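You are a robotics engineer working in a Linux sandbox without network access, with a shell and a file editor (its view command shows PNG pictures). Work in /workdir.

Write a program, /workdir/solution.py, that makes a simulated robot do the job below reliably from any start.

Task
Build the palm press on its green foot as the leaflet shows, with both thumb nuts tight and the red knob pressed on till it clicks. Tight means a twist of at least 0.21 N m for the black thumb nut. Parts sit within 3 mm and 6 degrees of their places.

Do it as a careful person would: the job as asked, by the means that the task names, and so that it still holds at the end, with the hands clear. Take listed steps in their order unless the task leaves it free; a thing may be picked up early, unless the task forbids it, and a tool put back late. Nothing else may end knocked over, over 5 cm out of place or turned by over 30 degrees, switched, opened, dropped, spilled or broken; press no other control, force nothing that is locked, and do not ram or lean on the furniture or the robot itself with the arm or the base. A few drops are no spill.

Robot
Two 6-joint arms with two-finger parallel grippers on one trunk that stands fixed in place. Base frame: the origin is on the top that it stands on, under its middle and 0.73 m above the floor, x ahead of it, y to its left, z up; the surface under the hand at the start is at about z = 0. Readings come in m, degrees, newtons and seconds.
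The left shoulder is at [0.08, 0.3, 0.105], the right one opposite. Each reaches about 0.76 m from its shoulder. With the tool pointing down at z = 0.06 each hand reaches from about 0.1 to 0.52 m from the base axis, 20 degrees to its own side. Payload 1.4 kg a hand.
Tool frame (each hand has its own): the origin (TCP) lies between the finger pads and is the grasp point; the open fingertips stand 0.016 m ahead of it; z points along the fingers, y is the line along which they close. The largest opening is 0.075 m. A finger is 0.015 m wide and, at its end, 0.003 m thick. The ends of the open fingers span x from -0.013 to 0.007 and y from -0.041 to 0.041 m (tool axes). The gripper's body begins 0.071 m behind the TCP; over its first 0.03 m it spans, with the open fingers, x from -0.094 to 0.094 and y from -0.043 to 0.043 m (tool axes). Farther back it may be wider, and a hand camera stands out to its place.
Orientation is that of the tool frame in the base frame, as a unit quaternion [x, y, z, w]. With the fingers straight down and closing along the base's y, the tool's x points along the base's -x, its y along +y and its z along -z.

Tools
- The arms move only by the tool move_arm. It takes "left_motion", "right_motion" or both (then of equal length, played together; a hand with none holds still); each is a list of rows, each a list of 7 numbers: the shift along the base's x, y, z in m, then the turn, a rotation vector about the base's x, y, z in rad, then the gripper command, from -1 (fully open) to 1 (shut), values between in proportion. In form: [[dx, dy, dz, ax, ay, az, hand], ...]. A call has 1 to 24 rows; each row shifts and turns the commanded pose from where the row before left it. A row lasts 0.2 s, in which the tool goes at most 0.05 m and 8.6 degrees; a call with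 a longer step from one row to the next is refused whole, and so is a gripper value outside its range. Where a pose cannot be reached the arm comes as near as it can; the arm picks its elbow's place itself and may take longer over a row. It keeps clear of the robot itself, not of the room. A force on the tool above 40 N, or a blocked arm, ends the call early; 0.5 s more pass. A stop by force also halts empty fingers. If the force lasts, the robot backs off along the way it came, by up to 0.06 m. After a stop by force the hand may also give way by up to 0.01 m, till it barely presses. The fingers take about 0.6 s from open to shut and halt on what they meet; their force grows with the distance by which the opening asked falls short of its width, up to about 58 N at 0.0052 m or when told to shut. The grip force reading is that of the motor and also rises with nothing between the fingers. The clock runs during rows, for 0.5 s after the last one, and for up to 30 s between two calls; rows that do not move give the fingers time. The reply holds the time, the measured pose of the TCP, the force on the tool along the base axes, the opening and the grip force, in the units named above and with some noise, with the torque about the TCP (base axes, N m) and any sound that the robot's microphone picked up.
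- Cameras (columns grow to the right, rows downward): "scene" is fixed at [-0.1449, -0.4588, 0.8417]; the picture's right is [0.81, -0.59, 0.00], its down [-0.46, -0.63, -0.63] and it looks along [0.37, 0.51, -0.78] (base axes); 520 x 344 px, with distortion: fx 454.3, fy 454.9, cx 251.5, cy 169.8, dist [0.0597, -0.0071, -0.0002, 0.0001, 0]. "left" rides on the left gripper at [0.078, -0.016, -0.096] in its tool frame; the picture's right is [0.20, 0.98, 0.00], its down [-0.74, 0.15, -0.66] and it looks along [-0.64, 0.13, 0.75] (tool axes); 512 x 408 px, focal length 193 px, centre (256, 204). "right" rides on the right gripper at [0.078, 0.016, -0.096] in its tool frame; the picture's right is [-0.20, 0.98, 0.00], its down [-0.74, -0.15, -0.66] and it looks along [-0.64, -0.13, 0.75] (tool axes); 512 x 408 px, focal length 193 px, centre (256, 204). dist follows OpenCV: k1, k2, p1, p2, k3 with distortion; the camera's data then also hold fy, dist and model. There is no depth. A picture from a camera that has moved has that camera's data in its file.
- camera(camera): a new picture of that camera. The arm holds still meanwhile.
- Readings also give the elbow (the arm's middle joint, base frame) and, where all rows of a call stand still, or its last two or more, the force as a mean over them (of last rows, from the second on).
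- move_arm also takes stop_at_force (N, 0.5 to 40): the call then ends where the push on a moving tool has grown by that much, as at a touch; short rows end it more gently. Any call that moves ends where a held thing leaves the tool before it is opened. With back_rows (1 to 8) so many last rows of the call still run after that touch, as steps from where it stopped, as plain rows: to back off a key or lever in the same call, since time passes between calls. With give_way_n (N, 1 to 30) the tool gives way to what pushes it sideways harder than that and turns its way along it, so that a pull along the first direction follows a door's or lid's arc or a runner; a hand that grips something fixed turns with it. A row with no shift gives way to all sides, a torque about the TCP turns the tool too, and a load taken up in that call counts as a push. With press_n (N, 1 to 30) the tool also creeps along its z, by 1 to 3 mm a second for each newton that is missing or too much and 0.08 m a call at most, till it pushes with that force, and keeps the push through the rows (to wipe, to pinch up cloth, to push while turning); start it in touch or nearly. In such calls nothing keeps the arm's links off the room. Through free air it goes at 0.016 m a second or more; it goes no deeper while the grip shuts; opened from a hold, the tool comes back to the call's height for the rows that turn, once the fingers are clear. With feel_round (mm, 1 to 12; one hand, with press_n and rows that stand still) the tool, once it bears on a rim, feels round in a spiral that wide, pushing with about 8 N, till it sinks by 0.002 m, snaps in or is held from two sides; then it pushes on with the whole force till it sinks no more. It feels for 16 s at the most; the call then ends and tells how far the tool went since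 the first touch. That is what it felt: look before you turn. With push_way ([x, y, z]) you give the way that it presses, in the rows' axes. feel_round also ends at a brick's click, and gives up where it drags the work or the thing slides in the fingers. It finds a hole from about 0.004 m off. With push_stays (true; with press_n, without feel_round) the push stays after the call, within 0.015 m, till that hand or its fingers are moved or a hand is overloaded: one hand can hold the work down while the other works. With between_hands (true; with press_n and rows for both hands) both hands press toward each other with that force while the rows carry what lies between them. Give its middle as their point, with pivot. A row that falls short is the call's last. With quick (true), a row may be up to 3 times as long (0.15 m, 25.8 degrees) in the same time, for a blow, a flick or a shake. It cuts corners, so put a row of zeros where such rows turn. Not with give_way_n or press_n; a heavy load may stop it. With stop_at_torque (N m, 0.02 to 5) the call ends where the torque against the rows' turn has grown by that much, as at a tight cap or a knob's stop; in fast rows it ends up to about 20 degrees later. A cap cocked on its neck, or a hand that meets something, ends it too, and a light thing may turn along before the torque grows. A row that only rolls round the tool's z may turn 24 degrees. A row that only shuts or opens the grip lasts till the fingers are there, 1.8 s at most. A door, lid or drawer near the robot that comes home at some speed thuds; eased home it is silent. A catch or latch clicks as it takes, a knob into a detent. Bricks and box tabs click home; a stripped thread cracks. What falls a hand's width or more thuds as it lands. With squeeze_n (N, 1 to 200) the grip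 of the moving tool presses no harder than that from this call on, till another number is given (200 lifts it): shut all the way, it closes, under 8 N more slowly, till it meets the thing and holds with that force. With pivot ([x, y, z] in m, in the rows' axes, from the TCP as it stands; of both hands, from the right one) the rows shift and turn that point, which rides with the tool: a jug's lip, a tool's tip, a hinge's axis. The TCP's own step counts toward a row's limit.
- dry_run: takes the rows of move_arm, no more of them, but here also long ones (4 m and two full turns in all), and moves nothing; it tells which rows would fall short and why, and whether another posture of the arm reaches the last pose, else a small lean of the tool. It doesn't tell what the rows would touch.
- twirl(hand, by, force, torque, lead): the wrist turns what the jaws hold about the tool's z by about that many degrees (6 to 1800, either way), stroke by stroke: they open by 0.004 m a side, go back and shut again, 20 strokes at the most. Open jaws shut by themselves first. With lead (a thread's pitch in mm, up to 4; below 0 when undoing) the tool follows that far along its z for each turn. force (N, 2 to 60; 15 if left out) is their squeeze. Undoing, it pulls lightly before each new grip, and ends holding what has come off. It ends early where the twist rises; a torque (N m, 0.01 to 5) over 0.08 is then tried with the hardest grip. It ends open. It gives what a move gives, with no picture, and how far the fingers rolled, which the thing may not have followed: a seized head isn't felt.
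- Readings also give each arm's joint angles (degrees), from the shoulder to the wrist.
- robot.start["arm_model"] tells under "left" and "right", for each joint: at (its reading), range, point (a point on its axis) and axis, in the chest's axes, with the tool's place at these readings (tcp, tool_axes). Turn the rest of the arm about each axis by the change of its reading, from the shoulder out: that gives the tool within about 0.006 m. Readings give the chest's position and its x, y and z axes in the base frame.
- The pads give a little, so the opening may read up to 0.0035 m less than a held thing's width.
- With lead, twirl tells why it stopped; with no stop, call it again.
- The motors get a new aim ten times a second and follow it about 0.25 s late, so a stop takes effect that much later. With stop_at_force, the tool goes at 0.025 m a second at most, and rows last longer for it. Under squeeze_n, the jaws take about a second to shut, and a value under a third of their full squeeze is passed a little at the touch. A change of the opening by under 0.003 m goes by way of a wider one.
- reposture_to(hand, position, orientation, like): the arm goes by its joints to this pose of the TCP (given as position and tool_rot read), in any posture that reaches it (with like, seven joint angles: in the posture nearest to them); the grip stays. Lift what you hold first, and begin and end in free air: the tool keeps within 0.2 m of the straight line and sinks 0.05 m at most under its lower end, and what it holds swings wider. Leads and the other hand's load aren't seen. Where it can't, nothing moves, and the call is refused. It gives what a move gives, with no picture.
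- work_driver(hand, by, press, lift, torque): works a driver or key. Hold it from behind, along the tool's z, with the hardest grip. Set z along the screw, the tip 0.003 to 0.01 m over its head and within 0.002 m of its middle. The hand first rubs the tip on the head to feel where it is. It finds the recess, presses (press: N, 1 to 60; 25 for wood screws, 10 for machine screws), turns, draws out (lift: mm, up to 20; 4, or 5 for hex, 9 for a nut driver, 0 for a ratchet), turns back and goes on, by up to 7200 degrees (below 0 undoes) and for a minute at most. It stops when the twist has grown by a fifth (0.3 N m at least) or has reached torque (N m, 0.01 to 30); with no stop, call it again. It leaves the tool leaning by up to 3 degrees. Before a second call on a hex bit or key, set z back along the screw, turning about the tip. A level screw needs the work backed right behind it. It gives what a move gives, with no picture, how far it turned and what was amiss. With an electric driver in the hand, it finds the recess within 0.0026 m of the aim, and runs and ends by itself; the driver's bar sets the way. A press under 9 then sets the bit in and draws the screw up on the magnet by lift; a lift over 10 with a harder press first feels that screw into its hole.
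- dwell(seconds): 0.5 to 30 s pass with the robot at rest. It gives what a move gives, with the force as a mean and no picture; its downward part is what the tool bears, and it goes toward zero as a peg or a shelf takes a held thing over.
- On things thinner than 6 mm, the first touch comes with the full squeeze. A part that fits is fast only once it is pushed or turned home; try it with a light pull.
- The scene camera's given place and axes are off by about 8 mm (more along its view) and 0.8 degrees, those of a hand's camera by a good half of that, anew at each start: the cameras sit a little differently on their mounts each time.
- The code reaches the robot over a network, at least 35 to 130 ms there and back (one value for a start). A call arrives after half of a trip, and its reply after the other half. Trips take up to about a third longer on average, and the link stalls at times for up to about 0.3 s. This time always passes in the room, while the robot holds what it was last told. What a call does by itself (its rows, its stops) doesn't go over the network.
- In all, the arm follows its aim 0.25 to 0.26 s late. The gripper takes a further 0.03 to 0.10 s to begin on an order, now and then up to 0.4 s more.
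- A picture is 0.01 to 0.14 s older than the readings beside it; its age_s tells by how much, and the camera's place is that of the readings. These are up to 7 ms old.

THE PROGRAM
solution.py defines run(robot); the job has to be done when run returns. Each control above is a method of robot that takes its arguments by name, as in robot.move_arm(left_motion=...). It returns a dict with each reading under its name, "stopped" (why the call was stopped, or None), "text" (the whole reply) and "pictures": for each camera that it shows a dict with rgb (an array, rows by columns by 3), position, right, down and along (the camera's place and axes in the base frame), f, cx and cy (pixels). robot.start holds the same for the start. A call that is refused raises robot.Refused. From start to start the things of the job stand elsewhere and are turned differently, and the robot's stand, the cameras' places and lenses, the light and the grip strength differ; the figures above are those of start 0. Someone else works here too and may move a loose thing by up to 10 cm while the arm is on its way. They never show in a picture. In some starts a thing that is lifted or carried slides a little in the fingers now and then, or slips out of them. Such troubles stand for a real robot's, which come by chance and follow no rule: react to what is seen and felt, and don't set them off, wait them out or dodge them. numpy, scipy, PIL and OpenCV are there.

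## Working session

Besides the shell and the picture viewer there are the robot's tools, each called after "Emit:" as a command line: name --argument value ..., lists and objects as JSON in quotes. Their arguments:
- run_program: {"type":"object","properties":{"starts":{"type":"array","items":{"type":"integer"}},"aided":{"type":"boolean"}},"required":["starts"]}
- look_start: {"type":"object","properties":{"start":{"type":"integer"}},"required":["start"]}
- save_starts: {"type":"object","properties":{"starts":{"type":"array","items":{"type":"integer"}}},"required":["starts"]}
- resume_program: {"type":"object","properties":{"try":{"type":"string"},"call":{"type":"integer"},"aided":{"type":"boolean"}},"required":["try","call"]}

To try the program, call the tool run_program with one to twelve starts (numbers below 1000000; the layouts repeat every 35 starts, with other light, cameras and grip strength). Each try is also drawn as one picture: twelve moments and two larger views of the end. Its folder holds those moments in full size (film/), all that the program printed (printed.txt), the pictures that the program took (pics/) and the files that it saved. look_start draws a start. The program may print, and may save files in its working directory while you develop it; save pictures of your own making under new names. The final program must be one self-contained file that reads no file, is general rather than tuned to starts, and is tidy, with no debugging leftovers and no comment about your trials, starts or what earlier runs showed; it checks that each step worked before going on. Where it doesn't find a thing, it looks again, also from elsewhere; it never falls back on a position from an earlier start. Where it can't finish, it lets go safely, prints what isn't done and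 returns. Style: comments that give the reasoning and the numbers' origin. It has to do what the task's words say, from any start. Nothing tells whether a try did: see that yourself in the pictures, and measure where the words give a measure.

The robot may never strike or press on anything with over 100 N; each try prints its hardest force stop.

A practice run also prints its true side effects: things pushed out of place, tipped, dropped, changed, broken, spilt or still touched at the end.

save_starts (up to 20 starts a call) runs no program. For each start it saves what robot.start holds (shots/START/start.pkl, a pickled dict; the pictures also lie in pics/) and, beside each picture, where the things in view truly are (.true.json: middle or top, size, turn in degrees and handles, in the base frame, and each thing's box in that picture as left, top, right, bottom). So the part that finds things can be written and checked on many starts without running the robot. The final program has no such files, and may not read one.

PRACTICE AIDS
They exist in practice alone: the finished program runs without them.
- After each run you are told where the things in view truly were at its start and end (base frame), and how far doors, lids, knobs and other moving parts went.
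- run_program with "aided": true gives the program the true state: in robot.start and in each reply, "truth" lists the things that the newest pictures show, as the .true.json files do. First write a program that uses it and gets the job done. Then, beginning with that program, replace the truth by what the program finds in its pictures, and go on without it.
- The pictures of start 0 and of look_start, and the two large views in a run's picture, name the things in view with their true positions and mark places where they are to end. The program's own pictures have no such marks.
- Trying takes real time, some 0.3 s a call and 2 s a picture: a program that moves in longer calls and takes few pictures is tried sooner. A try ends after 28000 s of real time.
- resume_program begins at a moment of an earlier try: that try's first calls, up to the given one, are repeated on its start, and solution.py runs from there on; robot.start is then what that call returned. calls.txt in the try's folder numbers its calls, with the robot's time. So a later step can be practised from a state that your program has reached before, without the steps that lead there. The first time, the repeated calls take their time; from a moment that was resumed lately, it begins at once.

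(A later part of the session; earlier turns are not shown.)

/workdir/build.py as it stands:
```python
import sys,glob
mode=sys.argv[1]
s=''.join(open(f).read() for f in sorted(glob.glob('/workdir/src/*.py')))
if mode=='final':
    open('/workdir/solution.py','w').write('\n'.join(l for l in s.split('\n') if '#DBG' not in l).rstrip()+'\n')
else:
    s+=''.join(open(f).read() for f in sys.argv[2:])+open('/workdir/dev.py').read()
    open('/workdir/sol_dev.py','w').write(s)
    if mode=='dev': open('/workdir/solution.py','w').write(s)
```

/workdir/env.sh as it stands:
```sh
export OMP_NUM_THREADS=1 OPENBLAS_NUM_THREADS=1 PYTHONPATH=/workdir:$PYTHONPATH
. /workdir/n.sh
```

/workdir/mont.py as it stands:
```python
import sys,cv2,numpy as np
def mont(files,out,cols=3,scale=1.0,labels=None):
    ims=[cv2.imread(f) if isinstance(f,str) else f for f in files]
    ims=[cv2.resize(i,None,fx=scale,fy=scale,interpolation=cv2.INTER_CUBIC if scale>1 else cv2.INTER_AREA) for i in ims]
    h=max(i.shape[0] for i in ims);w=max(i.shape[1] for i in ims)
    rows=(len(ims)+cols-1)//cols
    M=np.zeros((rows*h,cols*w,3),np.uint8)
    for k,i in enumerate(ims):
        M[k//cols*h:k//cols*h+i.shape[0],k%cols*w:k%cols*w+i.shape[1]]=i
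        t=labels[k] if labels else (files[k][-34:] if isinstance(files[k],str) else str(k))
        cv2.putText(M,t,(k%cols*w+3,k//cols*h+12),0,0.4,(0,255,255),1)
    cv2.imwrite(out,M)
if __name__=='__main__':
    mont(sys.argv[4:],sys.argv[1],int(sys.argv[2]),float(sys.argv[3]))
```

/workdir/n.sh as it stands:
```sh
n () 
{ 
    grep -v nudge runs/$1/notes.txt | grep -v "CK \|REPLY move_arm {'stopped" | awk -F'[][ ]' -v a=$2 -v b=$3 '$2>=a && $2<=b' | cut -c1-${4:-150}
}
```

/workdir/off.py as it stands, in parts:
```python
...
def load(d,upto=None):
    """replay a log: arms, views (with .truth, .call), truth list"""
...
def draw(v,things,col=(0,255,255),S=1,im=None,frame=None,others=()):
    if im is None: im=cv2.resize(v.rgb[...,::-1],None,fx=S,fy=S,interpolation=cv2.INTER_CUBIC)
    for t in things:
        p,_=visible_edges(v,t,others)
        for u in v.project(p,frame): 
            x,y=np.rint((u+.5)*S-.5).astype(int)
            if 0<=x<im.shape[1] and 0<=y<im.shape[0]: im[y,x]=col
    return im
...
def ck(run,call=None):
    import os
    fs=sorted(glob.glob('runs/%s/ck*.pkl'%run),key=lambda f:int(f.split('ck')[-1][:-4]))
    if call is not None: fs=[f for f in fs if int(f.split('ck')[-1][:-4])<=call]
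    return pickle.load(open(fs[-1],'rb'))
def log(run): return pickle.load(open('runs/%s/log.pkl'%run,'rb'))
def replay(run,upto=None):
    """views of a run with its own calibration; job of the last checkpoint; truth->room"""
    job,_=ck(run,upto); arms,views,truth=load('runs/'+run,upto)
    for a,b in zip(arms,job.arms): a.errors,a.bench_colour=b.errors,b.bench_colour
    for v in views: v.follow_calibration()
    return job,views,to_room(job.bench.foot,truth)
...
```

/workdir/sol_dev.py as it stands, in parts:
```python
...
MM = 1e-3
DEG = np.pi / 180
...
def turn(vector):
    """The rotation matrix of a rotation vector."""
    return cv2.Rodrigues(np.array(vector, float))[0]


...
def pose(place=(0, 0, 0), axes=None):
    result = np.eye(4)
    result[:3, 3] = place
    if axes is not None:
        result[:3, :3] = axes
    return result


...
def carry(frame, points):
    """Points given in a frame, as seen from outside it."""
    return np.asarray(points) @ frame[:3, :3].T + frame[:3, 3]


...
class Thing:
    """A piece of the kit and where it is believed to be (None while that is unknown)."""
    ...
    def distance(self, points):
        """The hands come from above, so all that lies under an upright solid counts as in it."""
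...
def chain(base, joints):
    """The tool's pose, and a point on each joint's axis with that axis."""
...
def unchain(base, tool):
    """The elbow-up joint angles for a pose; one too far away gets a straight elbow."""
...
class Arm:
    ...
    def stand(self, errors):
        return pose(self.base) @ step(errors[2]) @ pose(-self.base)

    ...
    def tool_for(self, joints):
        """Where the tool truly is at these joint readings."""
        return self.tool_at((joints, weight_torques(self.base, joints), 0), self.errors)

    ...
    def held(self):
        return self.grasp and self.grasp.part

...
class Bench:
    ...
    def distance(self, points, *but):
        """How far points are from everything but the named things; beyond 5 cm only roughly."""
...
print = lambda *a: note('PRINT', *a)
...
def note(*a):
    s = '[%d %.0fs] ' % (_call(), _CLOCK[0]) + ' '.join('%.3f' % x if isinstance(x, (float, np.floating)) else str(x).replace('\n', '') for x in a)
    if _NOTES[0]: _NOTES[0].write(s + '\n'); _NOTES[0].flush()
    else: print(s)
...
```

View /workdir/tmp/a.png

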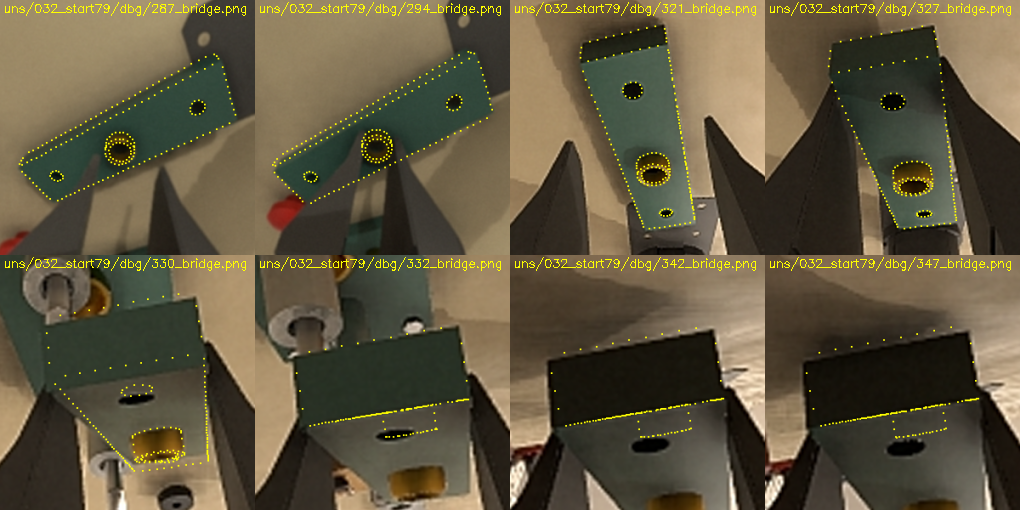

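```bash
cd /workdir && . ./env.sh && ls runs/032_start79/film | tr '\n' ' '; python3 - <<'E'
from off import *
job,views,M=replay('032_start79',340)
V={v.call:v for v in views}; print([c for c in V if c>280])
r=Thing('robot',pose())
print([a.stand(a.errors)[:3,3].round(3) for a in job.arms],[carry(a.stand(a.errors),a.base).round(3) for a in job.arms])
ims=[draw(V[c],[r]) for c in (287,309,313,321)]
cv2.imwrite('tmp/a.png',np.vstack([np.hstack(ims[:2]),np.hstack(ims[2:])]))
E
```

```text
00_0s.png 01_28s.png 02_56s.png 03_84s.png 04_113s.png 05_173s.png 06_213s.png 07_272s.png 08_337s.png 09_421s.png 10_528s.png 11_628s.png Traceback (most recent call last):
  File "<stdin>", line 3, in <module>
  File "/workdir/sol_dev.py", line 2271, in <lambda>
    print = lambda *a: note('PRINT', *a)
                       ~~~~^^^^^^^^^^^^^
  File "/workdir/sol_dev.py", line 2281, in note
    else: print(s)
          ~~~~~^^^
  File "/workdir/sol_dev.py", line 2271, in <lambda>
    print = lambda *a: note('PRINT', *a)
                       ~~~~^^^^^^^^^^^^^
  File "/workdir/sol_dev.py", line 2281, in note
    else: print(s)
          ~~~~~^^^
  File "/workdir/sol_dev.py", line 2271, in <lambda>
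    print = lambda *a: note('PRINT', *a)
                       ~~~~^^^^^^^^^^^^^
  File "/workdir/sol_dev.py", line 2281, in note
    else: print(s)
          ~~~~~^^^
  File "/workdir/sol_dev.py", line 2271, in <lambda>
    print = lambda *a: note('PRINT', *a)
                       ~~~~^^^^^^^^^^^^^
  File "/workdir/sol_dev.py", line 2281, in note
    else: print(s)
          ~~~~~^^^
  File "/workdir/sol_dev.py", line 2271, in <lambda>
    print = lambda *a: note('PRINT', *a)
                       ~~~~^^^^^^^^^^^^^
  File "/workdir/sol_dev.py", line 2281, in note
    else: print(s)
          ~~~~~^^^
  File "/workdir/sol_dev.py", line 2271, in <lambda>
    print = lambda *a: note('PRINT', *a)
                       ~~~~^^^^^^^^^^^^^
  File "/workdir/sol_dev.py", line 2281, in note
    else: print(s)
          ~~~~~^^^
  File "/workdir/sol_dev.py", line 2271, in <lambda>
    print = lambda *a: note('PRINT', *a)
                       ~~~~^^^^^^^^^^^^^
  File "/workdir/sol_dev.py", line 2281, in note
    else: print(s)
          ~~~~~^^^
  File "/workdir/sol_dev.py", line 2271, in <lambda>
    print = lambda *a: note('PRINT', *a)
                       ~~~~^^^^^^^^^^^^^
  File "/workdir/sol_dev.py", line 2281, in note
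    else: print(s)
          ~~~~~^^^
  File "/workdir/sol_dev.py", line 2271, in <lambda>
    print = lambda *a: note('PRINT', *a)
                       ~~~~^^^^^^^^^^^^^
  File "/workdir/sol_dev.py", line 2281, in note
    else: print(s)
          ~~~~~^^^
  File "/workdir/sol_dev.py", line 2271, in <lambda>
    print = lambda *a: note('PRINT', *a)
                       ~~~~^^^^^^^^^^^^^
  File "/workdir/sol_dev.py", line 2281, in note
    else: print(s)
          ~~~~~^^^
  File "/workdir/sol_dev.py", line 2271, in <lambda>
    print = lambda *a: note('PRINT', *a)
                       ~~~~^^^^^^^^^^^^^
  File "/workdir/sol_dev.py", line 2281, in note
    else: print(s)
          ~~~~~^^^
  File "/workdir/sol_dev.py", line 2271, in <lambda>
    print = lambda *a: note('PRINT', *a)
                       ~~~~^^^^^^^^^^^^^
  File "/workdir/sol_dev.py", line 2281, in note
    else: print(s)
          ~~~~~^^^
  File "/workdir/sol_dev.py", line 2271, in <lambda>
    print = lambda *a: note('PRINT', *a)
                       ~~~~^^^^^^^^^^^^^
  File "/workdir/sol_dev.py", line 2281, in note
    else: print(s)
          ~~~~~^^^
  File "/workdir/sol_dev.py", line 2271, in <lambda>
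    print = lambda *a: note('PRINT', *a)
                       ~~~~^^^^^^^^^^^^^
  File "/workdir/sol_dev.py", line 2281, in note
    else: print(s)
          ~~~~~^^^
  File "/workdir/sol_dev.py", line 2271, in <lambda>
    print = lambda *a: note('PRINT', *a)
                       ~~~~^^^^^^^^^^^^^
  File "/workdir/sol_dev.py", line 2281, in note
    else: print(s)
          ~~~~~^^^
  File "/workdir/sol_dev.py", line 2271, in <lambda>
    print = lambda *a: note('PRINT', *a)
                       ~~~~^^^^^^^^^^^^^
  File "/workdir/sol_dev.py", line 2281, in note
    else: print(s)
          ~~~~~^^^
  File "/workdir/sol_dev.py", line 2271, in <lambda>
    print = lambda *a: note('PRINT', *a)
                       ~~~~^^^^^^^^^^^^^
  File "/workdir/sol_dev.py", line 2281, in note
    else: print(s)
          ~~~~~^^^
  File "/workdir/sol_dev.py", line 2271, in <lambda>
    print = lambda *a: note('PRINT', *a)
                       ~~~~^^^^^^^^^^^^^
  File "/workdir/sol_dev.py", line 2281, in note
    else: print(s)
          ~~~~~^^^
  File "/workdir/sol_dev.py", line 2271, in <lambda>
    print = lambda *a: note('PRINT', *a)
                       ~~~~^^^^^^^^^^^^^
  File "/workdir/sol_dev.py", line 2281, in note
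    else: print(s)
          ~~~~~^^^
  File "/workdir/sol_dev.py", line 2271, in <lambda>
    print = lambda *a: note('PRINT', *a)
                       ~~~~^^^^^^^^^^^^^
  File "/workdir/sol_dev.py", line 2281, in note
    else: print(s)
          ~~~~~^^^
  File "/workdir/sol_dev.py", line 2271, in <lambda>
    print = lambda *a: note('PRINT', *a)
                       ~~~~^^^^^^^^^^^^^
  File "/workdir/sol_dev.py", line 2281, in note
    else: print(s)
          ~~~~~^^^
  File "/workdir/sol_dev.py", line 2271, in <lambda>
    print = lambda *a: note('PRINT', *a)
                       ~~~~^^^^^^^^^^^^^
  File "/workdir/sol_dev.py", line 2281, in note
    else: print(s)
          ~~~~~^^^
  File "/workdir/sol_dev.py", line 2271, in <lambda>
    print = lambda *a: note('PRINT', *a)
                       ~~~~^^^^^^^^^^^^^
  File "/workdir/sol_dev.py", line 2281, in note
    else: print(s)
          ~~~~~^^^
  File "/workdir/sol_dev.py", line 2271, in <lambda>
    print = lambda *a: note('PRINT', *a)
                       ~~~~^^^^^^^^^^^^^
  File "/workdir/sol_dev.py", line 2281, in note
    else: print(s)
          ~~~~~^^^
  File "/workdir/sol_dev.py", line 2271, in <lambda>
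    print = lambda *a: note('PRINT', *a)
                       ~~~~^^^^^^^^^^^^^
  File "/workdir/sol_dev.py", line 2281, in note
    else: print(s)
          ~~~~~^^^
  File "/workdir/sol_dev.py", line 2271, in <lambda>
    print = lambda *a: note('PRINT', *a)
                       ~~~~^^^^^^^^^^^^^
  File "/workdir/sol_dev.py", line 2281, in note
    else: print(s)
          ~~~~~^^^
  File "/workdir/sol_dev.py", line 2271, in <lambda>
    print = lambda *a: note('PRINT', *a)
                       ~~~~^^^^^^^^^^^^^
  File "/workdir/sol_dev.py", line 2281, in note
    else: print(s)
          ~~~~~^^^
  File "/workdir/sol_dev.py", line 2271, in <lambda>
    print = lambda *a: note('PRINT', *a)
                       ~~~~^^^^^^^^^^^^^
  File "/workdir/sol_dev.py", line 2281, in note
    else: print(s)
          ~~~~~^^^
  File "/workdir/sol_dev.py", line 2271, in <lambda>
    print = lambda *a: note('PRINT', *a)
                       ~~~~^^^^^^^^^^^^^
  File "/workdir/sol_dev.py", line 2281, in note
    else: print(s)
          ~~~~~^^^
  File "/workdir/sol_dev.py", line 2271, in <lambda>
    print = lambda *a: note('PRINT', *a)
                       ~~~~^^^^^^^^^^^^^
  File "/workdir/sol_dev.py", line 2281, in note
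    else: print(s)
          ~~~~~^^^
  File "/workdir/sol_dev.py", line 2271, in <lambda>
    print = lambda *a: note('PRINT', *a)
                       ~~~~^^^^^^^^^^^^^
  File "/workdir/sol_dev.py", line 2281, in note
    else: print(s)
          ~~~~~^^^
  File "/workdir/sol_dev.py", line 2271, in <lambda>
    print = lambda *a: note('PRINT', *a)
                       ~~~~^^^^^^^^^^^^^
  File "/workdir/sol_dev.py", line 2281, in note
    else: print(s)
          ~~~~~^^^
  File "/workdir/sol_dev.py", line 2271, in <lambda>
    print = lambda *a: note('PRINT', *a)
                       ~~~~^^^^^^^^^^^^^
  File "/workdir/sol_dev.py", line 2281, in note
    else: print(s)
          ~~~~~^^^
  File "/workdir/sol_dev.py", line 2271, in <lambda>
    print = lambda *a: note('PRINT', *a)
                       ~~~~^^^^^^^^^^^^^
  File "/workdir/sol_dev.py", line 2281, in note
    else: print(s)
          ~~~~~^^^
  File "/workdir/sol_dev.py", line 2271, in <lambda>
    print = lambda *a: note('PRINT', *a)
                       ~~~~^^^^^^^^^^^^^
  File "/workdir/sol_dev.py", line 2281, in note
    else: print(s)
          ~~~~~^^^
  File "/workdir/sol_dev.py", line 2271, in <lambda>
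    print = lambda *a: note('PRINT', *a)
                       ~~~~^^^^^^^^^^^^^
  File "/workdir/sol_dev.py", line 2281, in note
    else: print(s)
          ~~~~~^^^
  File "/workdir/sol_dev.py", line 2271, in <lambda>
    print = lambda *a: note('PRINT', *a)
                       ~~~~^^^^^^^^^^^^^
  File "/workdir/sol_dev.py", line 2281, in note
    else: print(s)
          ~~~~~^^^
  File "/workdir/sol_dev.py", line 2271, in <lambda>
    print = lambda *a: note('PRINT', *a)
                       ~~~~^^^^^^^^^^^^^
  File "/workdir/sol_dev.py", line 2281, in note
    else: print(s)
          ~~~~~^^^
  File "/workdir/sol_dev.py", line 2271, in <lambda>
    print = lambda *a: note('PRINT', *a)
                       ~~~~^^^^^^^^^^^^^
  File "/workdir/sol_dev.py", line 2281, in note
    else: print(s)
          ~~~~~^^^
  File "/workdir/sol_dev.py", line 2271, in <lambda>
    print = lambda *a: note('PRINT', *a)
                       ~~~~^^^^^^^^^^^^^
  File "/workdir/sol_dev.py", line 2281, in note
    else: print(s)
          ~~~~~^^^
  File "/workdir/sol_dev.py", line 2271, in <lambda>
    print = lambda *a: note('PRINT', *a)
                       ~~~~^^^^^^^^^^^^^
  File "/workdir/sol_dev.py", line 2281, in note
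    else: print(s)
          ~~~~~^^^
  File "/workdir/sol_dev.py", line 2271, in <lambda>
    print = lambda *a: note('PRINT', *a)
                       ~~~~^^^^^^^^^^^^^
  File "/workdir/sol_dev.py", line 2281, in note
    else: print(s)
          ~~~~~^^^
  File "/workdir/sol_dev.py", line 2271, in <lambda>
    print = lambda *a: note('PRINT', *a)
                       ~~~~^^^^^^^^^^^^^
  File "/workdir/sol_dev.py", line 2281, in note
    else: print(s)
          ~~~~~^^^
  File "/workdir/sol_dev.py", line 2271, in <lambda>
    print = lambda *a: note('PRINT', *a)
                       ~~~~^^^^^^^^^^^^^
  File "/workdir/sol_dev.py", line 2281, in note
    else: print(s)
          ~~~~~^^^
  File "/workdir/sol_dev.py", line 2271, in <lambda>
    print = lambda *a: note('PRINT', *a)
                       ~~~~^^^^^^^^^^^^^
  File "/workdir/sol_dev.py", line 2281, in note
    else: print(s)
          ~~~~~^^^
  File "/workdir/sol_dev.py", line 2271, in <lambda>
    print = lambda *a: note('PRINT', *a)
                       ~~~~^^^^^^^^^^^^^
  File "/workdir/sol_dev.py", line 2281, in note
    else: print(s)
          ~~~~~^^^
  File "/workdir/sol_dev.py", line 2271, in <lambda>
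    print = lambda *a: note('PRINT', *a)
                       ~~~~^^^^^^^^^^^^^
  File "/workdir/sol_dev.py", line 2281, in note
    else: print(s)
          ~~~~~^^^
  File "/workdir/sol_dev.py", line 2271, in <lambda>
    print = lambda *a: note('PRINT', *a)
                       ~~~~^^^^^^^^^^^^^
  File "/workdir/sol_dev.py", line 2281, in note
    else: print(s)
          ~~~~~^^^
  File "/workdir/sol_dev.py", line 2271, in <lambda>
    print = lambda *a: note('PRINT', *a)
                       ~~~~^^^^^^^^^^^^^
  File "/workdir/sol_dev.py", line 2281, in note
    else: print(s)
          ~~~~~^^^
  File "/workdir/sol_dev.py", line 2271, in <lambda>
    print = lambda *a: note('PRINT', *a)
                       ~~~~^^^^^^^^^^^^^
  File "/workdir/sol_dev.py", line 2281, in note
    else: print(s)
          ~~~~~^^^
  File "/workdir/sol_dev.py", line 2271, in <lambda>
    print = lambda *a: note('PRINT', *a)
                       ~~~~^^^^^^^^^^^^^
  File "/workdir/sol_dev.py", line 2281, in note
    else: print(s)
          ~~~~~^^^
  File "/workdir/sol_dev.py", line 2271, in <lambda>
    print = lambda *a: note('PRINT', *a)
                       ~~~~^^^^^^^^^^^^^
  File "/workdir/sol_dev.py", line 2281, in note
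    else: print(s)
          ~~~~~^^^
  File "/workdir/sol_dev.py", line 2271, in <lambda>
    print = lambda *a: note('PRINT', *a)
                       ~~~~^^^^^^^^^^^^^
  File "/workdir/sol_dev.py", line 2281, in note
    else: print(s)
          ~~~~~^^^
  File "/workdir/sol_dev.py", line 2271, in <lambda>
    print = lambda *a: note('PRINT', *a)
                       ~~~~^^^^^^^^^^^^^
  File "/workdir/sol_dev.py", line 2281, in note
    else: print(s)
          ~~~~~^^^
  File "/workdir/sol_dev.py", line 2271, in <lambda>
    print = lambda *a: note('PRINT', *a)
                       ~~~~^^^^^^^^^^^^^
  File "/workdir/sol_dev.py", line 2281, in note
    else: print(s)
          ~~~~~^^^
  File "/workdir/sol_dev.py", line 2271, in <lambda>
    print = lambda *a: note('PRINT', *a)
                       ~~~~^^^^^^^^^^^^^
  File "/workdir/sol_dev.py", line 2281, in note
    else: print(s)
          ~~~~~^^^
  File "/workdir/sol_dev.py", line 2271, in <lambda>
    print = lambda *a: note('PRINT', *a)
                       ~~~~^^^^^^^^^^^^^
  File "/workdir/sol_dev.py", line 2281, in note
    else: print(s)
          ~~~~~^^^
  File "/workdir/sol_dev.py", line 2271, in <lambda>
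    print = lambda *a: note('PRINT', *a)
                       ~~~~^^^^^^^^^^^^^
  File "/workdir/sol_dev.py", line 2281, in note
    else: print(s)
          ~~~~~^^^
  File "/workdir/sol_dev.py", line 2271, in <lambda>
    print = lambda *a: note('PRINT', *a)
                       ~~~~^^^^^^^^^^^^^
  File "/workdir/sol_dev.py", line 2281, in note
    else: print(s)
          ~~~~~^^^
  File "/workdir/sol_dev.py", line 2271, in <lambda>
    print = lambda *a: note('PRINT', *a)
                       ~~~~^^^^^^^^^^^^^
  File "/workdir/sol_dev.py", line 2281, in note
    else: print(s)
          ~~~~~^^^
  File "/workdir/sol_dev.py", line 2271, in <lambda>
    print = lambda *a: note('PRINT', *a)
                       ~~~~^^^^^^^^^^^^^
  File "/workdir/sol_dev.py", line 2281, in note
    else: print(s)
          ~~~~~^^^
  File "/workdir/sol_dev.py", line 2271, in <lambda>
    print = lambda *a: note('PRINT', *a)
                       ~~~~^^^^^^^^^^^^^
  File "/workdir/sol_dev.py", line 2281, in note
    else: print(s)
          ~~~~~^^^
  File "/workdir/sol_dev.py", line 2271, in <lambda>
    print = lambda *a: note('PRINT', *a)
                       ~~~~^^^^^^^^^^^^^
  File "/workdir/sol_dev.py", line 2281, in note
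    else: print(s)
          ~~~~~^^^
  File "/workdir/sol_dev.py", line 2271, in <lambda>
    print = lambda *a: note('PRINT', *a)
                       ~~~~^^^^^^^^^^^^^
  File "/workdir/sol_dev.py", line 2281, in note
    else: print(s)
          ~~~~~^^^
  File "/workdir/sol_dev.py", line 2271, in <lambda>
    print = lambda *a: note('PRINT', *a)
                       ~~~~^^^^^^^^^^^^^
  File "/workdir/sol_dev.py", line 2281, in note
    else: print(s)
          ~~~~~^^^
  File "/workdir/sol_dev.py", line 2271, in <lambda>
    print = lambda *a: note('PRINT', *a)
                       ~~~~^^^^^^^^^^^^^
  File "/workdir/sol_dev.py", line 2281, in note
    else: print(s)
          ~~~~~^^^
  File "/workdir/sol_dev.py", line 2271, in <lambda>
    print = lambda *a: note('PRINT', *a)
                       ~~~~^^^^^^^^^^^^^
  File "/workdir/sol_dev.py", line 2281, in note
    else: print(s)
          ~~~~~^^^
< truncated lines 405-2598 >
...workdir/sol_dev.py", line 2281, in note
    else: print(s)
          ~~~~~^^^
  File "/workdir/sol_dev.py", line 2271, in <lambda>
    print = lambda *a: note('PRINT', *a)
                       ~~~~^^^^^^^^^^^^^
  File "/workdir/sol_dev.py", line 2281, in note
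    else: print(s)
          ~~~~~^^^
  File "/workdir/sol_dev.py", line 2271, in <lambda>
    print = lambda *a: note('PRINT', *a)
                       ~~~~^^^^^^^^^^^^^
  File "/workdir/sol_dev.py", line 2281, in note
    else: print(s)
          ~~~~~^^^
  File "/workdir/sol_dev.py", line 2271, in <lambda>
    print = lambda *a: note('PRINT', *a)
                       ~~~~^^^^^^^^^^^^^
  File "/workdir/sol_dev.py", line 2281, in note
    else: print(s)
          ~~~~~^^^
  File "/workdir/sol_dev.py", line 2271, in <lambda>
    print = lambda *a: note('PRINT', *a)
                       ~~~~^^^^^^^^^^^^^
  File "/workdir/sol_dev.py", line 2281, in note
    else: print(s)
          ~~~~~^^^
  File "/workdir/sol_dev.py", line 2271, in <lambda>
    print = lambda *a: note('PRINT', *a)
                       ~~~~^^^^^^^^^^^^^
  File "/workdir/sol_dev.py", line 2281, in note
    else: print(s)
          ~~~~~^^^
  File "/workdir/sol_dev.py", line 2271, in <lambda>
    print = lambda *a: note('PRINT', *a)
                       ~~~~^^^^^^^^^^^^^
  File "/workdir/sol_dev.py", line 2281, in note
    else: print(s)
          ~~~~~^^^
  File "/workdir/sol_dev.py", line 2271, in <lambda>
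    print = lambda *a: note('PRINT', *a)
                       ~~~~^^^^^^^^^^^^^
  File "/workdir/sol_dev.py", line 2281, in note
    else: print(s)
          ~~~~~^^^
  File "/workdir/sol_dev.py", line 2271, in <lambda>
    print = lambda *a: note('PRINT', *a)
                       ~~~~^^^^^^^^^^^^^
  File "/workdir/sol_dev.py", line 2281, in note
    else: print(s)
          ~~~~~^^^
  File "/workdir/sol_dev.py", line 2271, in <lambda>
    print = lambda *a: note('PRINT', *a)
                       ~~~~^^^^^^^^^^^^^
  File "/workdir/sol_dev.py", line 2281, in note
    else: print(s)
          ~~~~~^^^
  File "/workdir/sol_dev.py", line 2271, in <lambda>
    print = lambda *a: note('PRINT', *a)
                       ~~~~^^^^^^^^^^^^^
  File "/workdir/sol_dev.py", line 2281, in note
    else: print(s)
          ~~~~~^^^
  File "/workdir/sol_dev.py", line 2271, in <lambda>
    print = lambda *a: note('PRINT', *a)
                       ~~~~^^^^^^^^^^^^^
  File "/workdir/sol_dev.py", line 2281, in note
    else: print(s)
          ~~~~~^^^
  File "/workdir/sol_dev.py", line 2271, in <lambda>
    print = lambda *a: note('PRINT', *a)
                       ~~~~^^^^^^^^^^^^^
  File "/workdir/sol_dev.py", line 2281, in note
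    else: print(s)
          ~~~~~^^^
  File "/workdir/sol_dev.py", line 2271, in <lambda>
    print = lambda *a: note('PRINT', *a)
                       ~~~~^^^^^^^^^^^^^
  File "/workdir/sol_dev.py", line 2281, in note
    else: print(s)
          ~~~~~^^^
  File "/workdir/sol_dev.py", line 2271, in <lambda>
    print = lambda *a: note('PRINT', *a)
                       ~~~~^^^^^^^^^^^^^
  File "/workdir/sol_dev.py", line 2281, in note
    else: print(s)
          ~~~~~^^^
  File "/workdir/sol_dev.py", line 2271, in <lambda>
    print = lambda *a: note('PRINT', *a)
                       ~~~~^^^^^^^^^^^^^
  File "/workdir/sol_dev.py", line 2281, in note
    else: print(s)
          ~~~~~^^^
  File "/workdir/sol_dev.py", line 2271, in <lambda>
    print = lambda *a: note('PRINT', *a)
                       ~~~~^^^^^^^^^^^^^
  File "/workdir/sol_dev.py", line 2281, in note
    else: print(s)
          ~~~~~^^^
  File "/workdir/sol_dev.py", line 2271, in <lambda>
    print = lambda *a: note('PRINT', *a)
                       ~~~~^^^^^^^^^^^^^
  File "/workdir/sol_dev.py", line 2281, in note
    else: print(s)
          ~~~~~^^^
  File "/workdir/sol_dev.py", line 2271, in <lambda>
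    print = lambda *a: note('PRINT', *a)
                       ~~~~^^^^^^^^^^^^^
  File "/workdir/sol_dev.py", line 2281, in note
    else: print(s)
          ~~~~~^^^
  File "/workdir/sol_dev.py", line 2271, in <lambda>
    print = lambda *a: note('PRINT', *a)
                       ~~~~^^^^^^^^^^^^^
  File "/workdir/sol_dev.py", line 2281, in note
    else: print(s)
          ~~~~~^^^
  File "/workdir/sol_dev.py", line 2271, in <lambda>
    print = lambda *a: note('PRINT', *a)
                       ~~~~^^^^^^^^^^^^^
  File "/workdir/sol_dev.py", line 2281, in note
    else: print(s)
          ~~~~~^^^
  File "/workdir/sol_dev.py", line 2271, in <lambda>
    print = lambda *a: note('PRINT', *a)
                       ~~~~^^^^^^^^^^^^^
  File "/workdir/sol_dev.py", line 2281, in note
    else: print(s)
          ~~~~~^^^
  File "/workdir/sol_dev.py", line 2271, in <lambda>
    print = lambda *a: note('PRINT', *a)
                       ~~~~^^^^^^^^^^^^^
  File "/workdir/sol_dev.py", line 2281, in note
    else: print(s)
          ~~~~~^^^
  File "/workdir/sol_dev.py", line 2271, in <lambda>
    print = lambda *a: note('PRINT', *a)
                       ~~~~^^^^^^^^^^^^^
  File "/workdir/sol_dev.py", line 2281, in note
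    else: print(s)
          ~~~~~^^^
  File "/workdir/sol_dev.py", line 2271, in <lambda>
    print = lambda *a: note('PRINT', *a)
                       ~~~~^^^^^^^^^^^^^
  File "/workdir/sol_dev.py", line 2281, in note
    else: print(s)
          ~~~~~^^^
  File "/workdir/sol_dev.py", line 2271, in <lambda>
    print = lambda *a: note('PRINT', *a)
                       ~~~~^^^^^^^^^^^^^
  File "/workdir/sol_dev.py", line 2281, in note
    else: print(s)
          ~~~~~^^^
  File "/workdir/sol_dev.py", line 2271, in <lambda>
    print = lambda *a: note('PRINT', *a)
                       ~~~~^^^^^^^^^^^^^
  File "/workdir/sol_dev.py", line 2281, in note
    else: print(s)
          ~~~~~^^^
  File "/workdir/sol_dev.py", line 2271, in <lambda>
    print = lambda *a: note('PRINT', *a)
                       ~~~~^^^^^^^^^^^^^
  File "/workdir/sol_dev.py", line 2281, in note
    else: print(s)
          ~~~~~^^^
  File "/workdir/sol_dev.py", line 2271, in <lambda>
    print = lambda *a: note('PRINT', *a)
                       ~~~~^^^^^^^^^^^^^
  File "/workdir/sol_dev.py", line 2281, in note
    else: print(s)
          ~~~~~^^^
  File "/workdir/sol_dev.py", line 2271, in <lambda>
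    print = lambda *a: note('PRINT', *a)
                       ~~~~^^^^^^^^^^^^^
  File "/workdir/sol_dev.py", line 2281, in note
    else: print(s)
          ~~~~~^^^
  File "/workdir/sol_dev.py", line 2271, in <lambda>
    print = lambda *a: note('PRINT', *a)
                       ~~~~^^^^^^^^^^^^^
  File "/workdir/sol_dev.py", line 2281, in note
    else: print(s)
          ~~~~~^^^
  File "/workdir/sol_dev.py", line 2271, in <lambda>
    print = lambda *a: note('PRINT', *a)
                       ~~~~^^^^^^^^^^^^^
  File "/workdir/sol_dev.py", line 2281, in note
    else: print(s)
          ~~~~~^^^
  File "/workdir/sol_dev.py", line 2271, in <lambda>
    print = lambda *a: note('PRINT', *a)
                       ~~~~^^^^^^^^^^^^^
  File "/workdir/sol_dev.py", line 2281, in note
    else: print(s)
          ~~~~~^^^
  File "/workdir/sol_dev.py", line 2271, in <lambda>
    print = lambda *a: note('PRINT', *a)
                       ~~~~^^^^^^^^^^^^^
  File "/workdir/sol_dev.py", line 2281, in note
    else: print(s)
          ~~~~~^^^
  File "/workdir/sol_dev.py", line 2271, in <lambda>
    print = lambda *a: note('PRINT', *a)
                       ~~~~^^^^^^^^^^^^^
  File "/workdir/sol_dev.py", line 2281, in note
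    else: print(s)
          ~~~~~^^^
  File "/workdir/sol_dev.py", line 2271, in <lambda>
    print = lambda *a: note('PRINT', *a)
                       ~~~~^^^^^^^^^^^^^
  File "/workdir/sol_dev.py", line 2281, in note
    else: print(s)
          ~~~~~^^^
  File "/workdir/sol_dev.py", line 2271, in <lambda>
    print = lambda *a: note('PRINT', *a)
                       ~~~~^^^^^^^^^^^^^
  File "/workdir/sol_dev.py", line 2281, in note
    else: print(s)
          ~~~~~^^^
  File "/workdir/sol_dev.py", line 2271, in <lambda>
    print = lambda *a: note('PRINT', *a)
                       ~~~~^^^^^^^^^^^^^
  File "/workdir/sol_dev.py", line 2281, in note
    else: print(s)
          ~~~~~^^^
  File "/workdir/sol_dev.py", line 2271, in <lambda>
    print = lambda *a: note('PRINT', *a)
                       ~~~~^^^^^^^^^^^^^
  File "/workdir/sol_dev.py", line 2281, in note
    else: print(s)
          ~~~~~^^^
  File "/workdir/sol_dev.py", line 2271, in <lambda>
    print = lambda *a: note('PRINT', *a)
                       ~~~~^^^^^^^^^^^^^
  File "/workdir/sol_dev.py", line 2281, in note
    else: print(s)
          ~~~~~^^^
  File "/workdir/sol_dev.py", line 2271, in <lambda>
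    print = lambda *a: note('PRINT', *a)
                       ~~~~^^^^^^^^^^^^^
  File "/workdir/sol_dev.py", line 2281, in note
    else: print(s)
          ~~~~~^^^
  File "/workdir/sol_dev.py", line 2271, in <lambda>
    print = lambda *a: note('PRINT', *a)
                       ~~~~^^^^^^^^^^^^^
  File "/workdir/sol_dev.py", line 2281, in note
    else: print(s)
          ~~~~~^^^
  File "/workdir/sol_dev.py", line 2271, in <lambda>
    print = lambda *a: note('PRINT', *a)
                       ~~~~^^^^^^^^^^^^^
  File "/workdir/sol_dev.py", line 2281, in note
    else: print(s)
          ~~~~~^^^
  File "/workdir/sol_dev.py", line 2271, in <lambda>
    print = lambda *a: note('PRINT', *a)
                       ~~~~^^^^^^^^^^^^^
  File "/workdir/sol_dev.py", line 2281, in note
    else: print(s)
          ~~~~~^^^
  File "/workdir/sol_dev.py", line 2271, in <lambda>
    print = lambda *a: note('PRINT', *a)
                       ~~~~^^^^^^^^^^^^^
  File "/workdir/sol_dev.py", line 2281, in note
    else: print(s)
          ~~~~~^^^
  File "/workdir/sol_dev.py", line 2271, in <lambda>
    print = lambda *a: note('PRINT', *a)
                       ~~~~^^^^^^^^^^^^^
  File "/workdir/sol_dev.py", line 2281, in note
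    else: print(s)
          ~~~~~^^^
  File "/workdir/sol_dev.py", line 2271, in <lambda>
    print = lambda *a: note('PRINT', *a)
                       ~~~~^^^^^^^^^^^^^
  File "/workdir/sol_dev.py", line 2281, in note
    else: print(s)
          ~~~~~^^^
  File "/workdir/sol_dev.py", line 2271, in <lambda>
    print = lambda *a: note('PRINT', *a)
                       ~~~~^^^^^^^^^^^^^
  File "/workdir/sol_dev.py", line 2281, in note
    else: print(s)
          ~~~~~^^^
  File "/workdir/sol_dev.py", line 2271, in <lambda>
    print = lambda *a: note('PRINT', *a)
                       ~~~~^^^^^^^^^^^^^
  File "/workdir/sol_dev.py", line 2281, in note
    else: print(s)
          ~~~~~^^^
  File "/workdir/sol_dev.py", line 2271, in <lambda>
    print = lambda *a: note('PRINT', *a)
                       ~~~~^^^^^^^^^^^^^
  File "/workdir/sol_dev.py", line 2281, in note
    else: print(s)
          ~~~~~^^^
  File "/workdir/sol_dev.py", line 2271, in <lambda>
    print = lambda *a: note('PRINT', *a)
                       ~~~~^^^^^^^^^^^^^
  File "/workdir/sol_dev.py", line 2281, in note
    else: print(s)
          ~~~~~^^^
  File "/workdir/sol_dev.py", line 2271, in <lambda>
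    print = lambda *a: note('PRINT', *a)
                       ~~~~^^^^^^^^^^^^^
  File "/workdir/sol_dev.py", line 2281, in note
    else: print(s)
          ~~~~~^^^
  File "/workdir/sol_dev.py", line 2271, in <lambda>
    print = lambda *a: note('PRINT', *a)
                       ~~~~^^^^^^^^^^^^^
  File "/workdir/sol_dev.py", line 2281, in note
    else: print(s)
          ~~~~~^^^
  File "/workdir/sol_dev.py", line 2271, in <lambda>
    print = lambda *a: note('PRINT', *a)
                       ~~~~^^^^^^^^^^^^^
  File "/workdir/sol_dev.py", line 2281, in note
    else: print(s)
          ~~~~~^^^
  File "/workdir/sol_dev.py", line 2271, in <lambda>
    print = lambda *a: note('PRINT', *a)
                       ~~~~^^^^^^^^^^^^^
  File "/workdir/sol_dev.py", line 2281, in note
    else: print(s)
          ~~~~~^^^
  File "/workdir/sol_dev.py", line 2271, in <lambda>
    print = lambda *a: note('PRINT', *a)
                       ~~~~^^^^^^^^^^^^^
  File "/workdir/sol_dev.py", line 2281, in note
    else: print(s)
          ~~~~~^^^
  File "/workdir/sol_dev.py", line 2271, in <lambda>
    print = lambda *a: note('PRINT', *a)
                       ~~~~^^^^^^^^^^^^^
  File "/workdir/sol_dev.py", line 2281, in note
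    else: print(s)
          ~~~~~^^^
  File "/workdir/sol_dev.py", line 2271, in <lambda>
    print = lambda *a: note('PRINT', *a)
                       ~~~~^^^^^^^^^^^^^
  File "/workdir/sol_dev.py", line 2281, in note
    else: print(s)
          ~~~~~^^^
  File "/workdir/sol_dev.py", line 2271, in <lambda>
    print = lambda *a: note('PRINT', *a)
                       ~~~~^^^^^^^^^^^^^
  File "/workdir/sol_dev.py", line 2281, in note
    else: print(s)
          ~~~~~^^^
  File "/workdir/sol_dev.py", line 2271, in <lambda>
    print = lambda *a: note('PRINT', *a)
                       ~~~~^^^^^^^^^^^^^
  File "/workdir/sol_dev.py", line 2281, in note
    else: print(s)
          ~~~~~^^^
  File "/workdir/sol_dev.py", line 2271, in <lambda>
    print = lambda *a: note('PRINT', *a)
                       ~~~~^^^^^^^^^^^^^
  File "/workdir/sol_dev.py", line 2281, in note
    else: print(s)
          ~~~~~^^^
  File "/workdir/sol_dev.py", line 2271, in <lambda>
    print = lambda *a: note('PRINT', *a)
                       ~~~~^^^^^^^^^^^^^
  File "/workdir/sol_dev.py", line 2281, in note
    else: print(s)
          ~~~~~^^^
  File "/workdir/sol_dev.py", line 2271, in <lambda>
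    print = lambda *a: note('PRINT', *a)
                       ~~~~^^^^^^^^^^^^^
  File "/workdir/sol_dev.py", line 2281, in note
    else: print(s)
          ~~~~~^^^
  File "/workdir/sol_dev.py", line 2271, in <lambda>
    print = lambda *a: note('PRINT', *a)
                       ~~~~^^^^^^^^^^^^^
  File "/workdir/sol_dev.py", line 2281, in note
    else: print(s)
          ~~~~~^^^
  File "/workdir/sol_dev.py", line 2271, in <lambda>
    print = lambda *a: note('PRINT', *a)
                       ~~~~^^^^^^^^^^^^^
  File "/workdir/sol_dev.py", line 2281, in note
    else: print(s)
          ~~~~~^^^
  File "/workdir/sol_dev.py", line 2271, in <lambda>
    print = lambda *a: note('PRINT', *a)
                       ~~~~^^^^^^^^^^^^^
  File "/workdir/sol_dev.py", line 2281, in note
    else: print(s)
          ~~~~~^^^
  File "/workdir/sol_dev.py", line 2271, in <lambda>
    print = lambda *a: note('PRINT', *a)
                       ~~~~^^^^^^^^^^^^^
  File "/workdir/sol_dev.py", line 2281, in note
    else: print(s)
          ~~~~~^^^
  File "/workdir/sol_dev.py", line 2271, in <lambda>
    print = lambda *a: note('PRINT', *a)
                       ~~~~^^^^^^^^^^^^^
RecursionError: maximum recursion depth exceeded
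```

View /workdir/tmp/a.png

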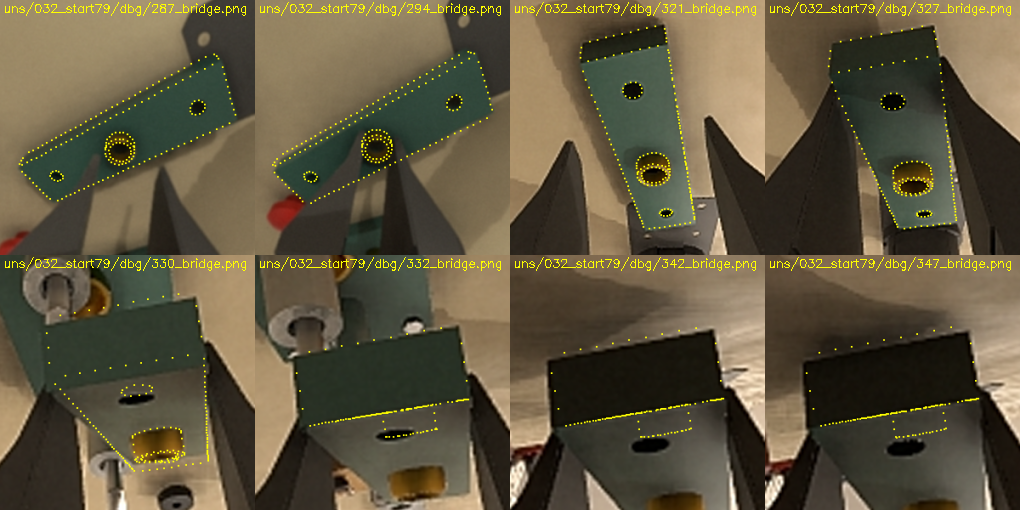

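```bash
cd /workdir && . ./env.sh && sed -i 's/^print = lambda.*/print = lambda *a: None/' e10.py && sed -i '1a sys.tracebacklimit=-3' off.py && python3 build.py x && python3 - <<'E' 2>&1 | tail -8
from off import *
job,views,M=replay('032_start79',340)
V={v.call:v for v in views}; print([c for c in V if c>280])
r=Thing('robot',pose())
print([carry(a.stand(a.errors),a.base).round(3) for a in job.arms])
ims=[draw(V[c],[r]) for c in (287,309,313,321)]
cv2.imwrite('tmp/a.png',np.vstack([np.hstack(ims[:2]),np.hstack(ims[2:])]))
E
```

```text
[281, 287, 294, 309, 313, 321, 327, 330, 332]
[array([0.06 , 0.302, 0.104]), array([ 0.06 , -0.302,  0.101])]
```

View /workdir/tmp/a.png

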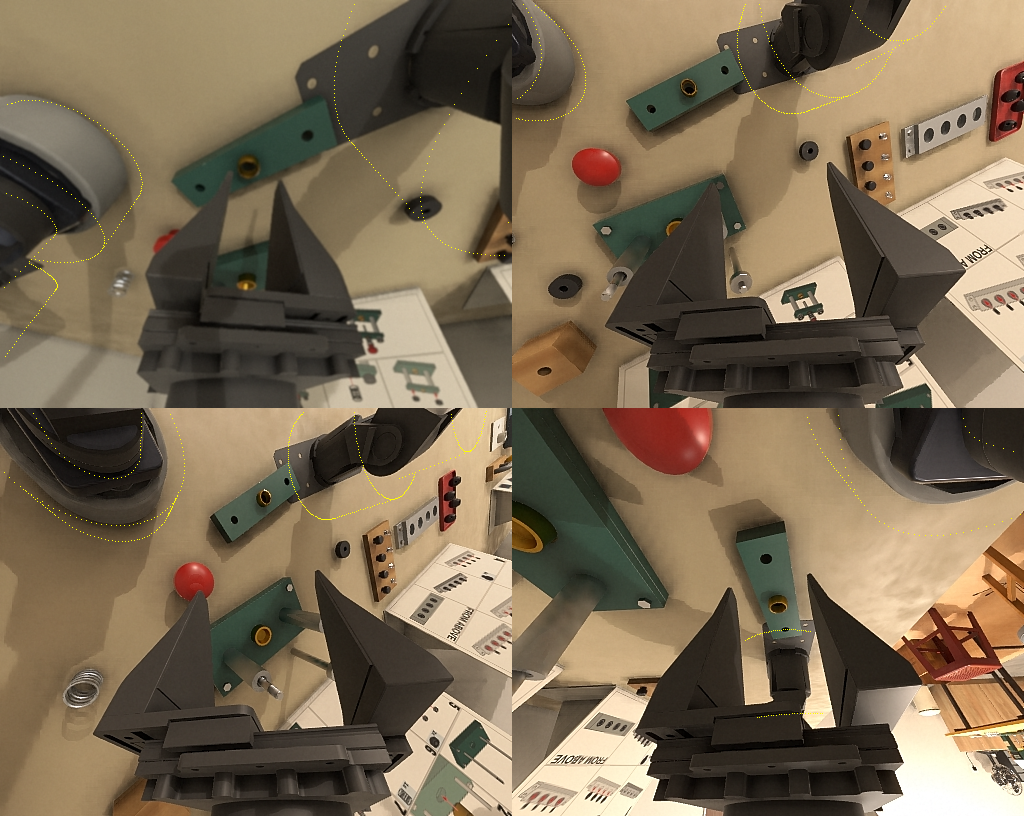

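```bash
cd /workdir && . ./env.sh && python3 - <<'E' 2>&1 | tail -26
from off import *
np.set_printoptions(precision=0,suppress=True,linewidth=200)
job,_=ck('032_start79',331); arm=job.arm; L=log('032_start79')
arms,views,truth=load('runs/032_start79',329); a=arms[1]
T=chain(a.base,a.aim)[0]; ih=arm.grasp.hold.in_hand
for row in L[329][1]['right_motion']:
    T=pose(T[:3,3]+row[:3],turn(row[3:6])@T[:3,:3]); q=unchain(a.base,T); B=arm.tool_for(q)@ih
    print(q/DEG,carry(B,[-.068,0,0])/MM,carry(B,[.068,0,0])/MM,B[:2,2]/DEG,round(job.bench.distance(carry(B,arm.held.hull),arm.held).min()/MM))
print(L[329][2]['right_torque'],L[326][2]['right_torque'],L[329][2]['right_gripper_width'])
E
```

```text
[89. 26. 79. 58.  1. 12.] [82. 83. 64.] [ 58. 216.  69.] [-1. -2.] 4
[88. 26. 75. 63.  1. 12.] [84. 81. 84.] [ 61. 215.  89.] [-1. -2.] 6
[88. 28. 70. 67.  1. 12.] [84. 80. 90.] [ 61. 215.  90.] [-1. -0.] 6
[88. 29. 65. 72.  1. 12.] [ 84.  80. 110.] [ 61. 214. 110.] [-1. -0.] 12
[88. 30. 58. 77.  1. 12.] [ 84.  80. 129.] [ 61. 214. 129.] [-1. -0.] 29
[88. 32. 51. 83.  1. 12.] [ 84.  80. 149.] [ 61. 214. 149.] [-1. -0.] 29
[86. 28. 55. 81.  2. 14.] [ 95.  73. 155.] [ 74. 207. 160.] [-0. -2.] 38
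[84. 27. 57. 80.  3. 15.] [109.  67. 155.] [ 89. 202. 159.] [-0. -2.] 45
[82. 26. 59. 80.  3. 16.] [122.  61. 155.] [104. 196. 159.] [-0. -2.] 54
[80. 25. 60. 79.  3. 17.] [134.  55. 155.] [119. 190. 159.] [-0. -2.] 64
[78. 23. 62. 79.  3. 18.] [147.  48. 154.] [133. 183. 159.] [-0. -2.] 68
[76. 22. 64. 78.  4. 20.] [159.  41. 154.] [148. 176. 158.] [-0. -2.] 58
[74. 21. 66. 78.  4. 21.] [170.  33. 154.] [161. 168. 158.] [-0. -2.] 49
[72. 20. 67. 77.  4. 22.] [181.  25. 154.] [174. 161. 158.] [-0. -2.] 41
[70. 19. 69. 77.  4. 23.] [192.  16. 153.] [187. 152. 158.] [-0. -2.] 34
[68. 18. 70. 77.  5. 24.] [202.   7. 153.] [199. 143. 158.] [-0. -2.] 31
[66. 17. 72. 76.  5. 26.] [212.  -2. 153.] [210. 134. 157.] [-0. -2.] 31
[64. 16. 73. 76.  5. 27.] [221. -11. 153.] [222. 125. 157.] [-0. -2.] 31
[64. 16. 75. 74.  5. 27.] [221. -11. 145.] [222. 125. 150.] [-0. -2.] 24
[64. 16. 75. 74.  5. 27.] [221. -11. 145.] [222. 125. 150.] [-0. -2.] 24
[-0.03, 0.12, 0.24] [-0.07, -0.06, -0.03] 0.0352
```

```bash
cd /workdir && . ./env.sh && sed -n '326,331p' runs/032_start79/calls.txt | cut -c1-90 && cat > e11.py <<'E'


def run(robot):
    import pickle
    L = pickle.load(open('/workdir/runs/032_start79/log.pkl', 'rb'))
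    rows = L[329][1]['right_motion']; del L
    def tell(what, r):
        note(what, r['right_position'], r['right_wrist_force'], r['right_torque'], r['right_gripper_width'], [(t['centre'], t.get('tilt')) for t in r['truth'] if 'bridge' in t['name']])
    for i in range(3): tell('rest', robot.dwell(seconds=2))
    for row in rows:
        tell('row', robot.move_arm(right_motion=[row]))
    for i in range(3): tell('rest', robot.dwell(seconds=2))
E
python3 build.py dev e11.py; python3 build.py x
```

```text
326 489.1 s move_arm
327 489.1 s camera
328 489.7 s dry_run
329 494.3 s move_arm
330 494.4 s camera
331 497.6 s move_arm
```

Emit:
resume_program --try "032_start79" --call 327 --aided true

```text
start 79: the program ran to its end; ended at 521 s after 26 calls; force stops 0; side effects: pp bridge is still touched; picture: runs/033_start79/film.png
truly, at the start (base frame, m): brass nest die middle [0.209, 0.186, 0.01], turned -65.0 degrees; spacer sleeve middle [0.304, 0.156, 0.038], turned 137.0 degrees; spacer sleeve middle [0.255, 0.271, 0.038], turned -145.0 degrees; green press bridge middle [0.069, 0.146, 0.012], turned -88.0 degrees; return spring middle [0.165, -0.119, 0.008], turned 40.0 degrees; steel ram middle [0.307, 0.11, 0.051], turned 0.0 degrees; black thumb nut middle [0.248, -0.096, 0.008], turned -116.0 degrees; black thumb nut middle [0.2, 0.283, 0.008], turned 47.0 degrees; red palm knob middle [0.127, 0.017, 0.016], turned 85.0 degrees; big plunger middle [0.337, 0.383, 0.016], turned -60.0 degrees; big plunger middle [0.299, 0.383, 0.016], turned -130.0 degrees; short steel spring coils middle [0.337, 0.427, 0.016], slid to 0.0 (shut 0.0, open 0.007); short steel spring middle [0.337, 0.427, 0.009], turned 90.0 degrees; ram holder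 middle [0.33, -0.155, 0.019], turned -90.0 degrees; short steel spring coils middle [0.299, 0.427, 0.016], slid to 0.0 (shut 0.0, open 0.007); spring and plunger holder middle [0.28, 0.405, 0.006], turned -90.0 degrees
truly, at the end (base frame, m): brass nest die middle [0.23, 0.059, 0.02], turned 3.0 degrees; spacer sleeve middle [0.231, 0.01, 0.056], turned 125.0 degrees; spacer sleeve middle [0.23, 0.11, 0.056], turned 132.0 degrees; green press bridge middle [0.211, 0.063, 0.133], turned -86.0 degrees; return spring middle [0.165, -0.119, 0.008], turned 40.0 degrees; steel ram middle [0.307, 0.11, 0.051], turned 0.0 degrees; black thumb nut middle [0.248, -0.096, 0.008], turned -116.0 degrees; black thumb nut middle [0.2, 0.283, 0.008], turned 47.0 degrees; red palm knob middle [0.127, 0.017, 0.016], turned 85.0 degrees; return spring coils middle [0.165, -0.119, 0.023], slid to 0.0 (shut 0.0, open 0.014); ram holder middle [0.33, -0.155, 0.019], turned -90.0 degrees; palm press leaflet middle [0.513, 0.085, 0.133], turned -92.0 degrees; big plunger middle [0.337, 0.383, 0.016], turned -60.0 degrees; big plunger middle [0.299, 0.383, 0.016], turned -130.0 degrees; big plunger middle [0.261, 0.383, 0.016], turned 160.0 degrees; short steel spring coils middle [0.337, 0.427, 0.016], slid to 0.0 (shut 0.0, open 0.007)
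truly, parts that move: short steel spring coils slides from 0 (shut) to 7 (open) mm: 0 at the start, 0 to 0 on the way, 0 at the end; return spring coils slides from 0 (shut) to 14 (open) mm: 0 at the start, 0 to 0 on the way, 0 at the end
```

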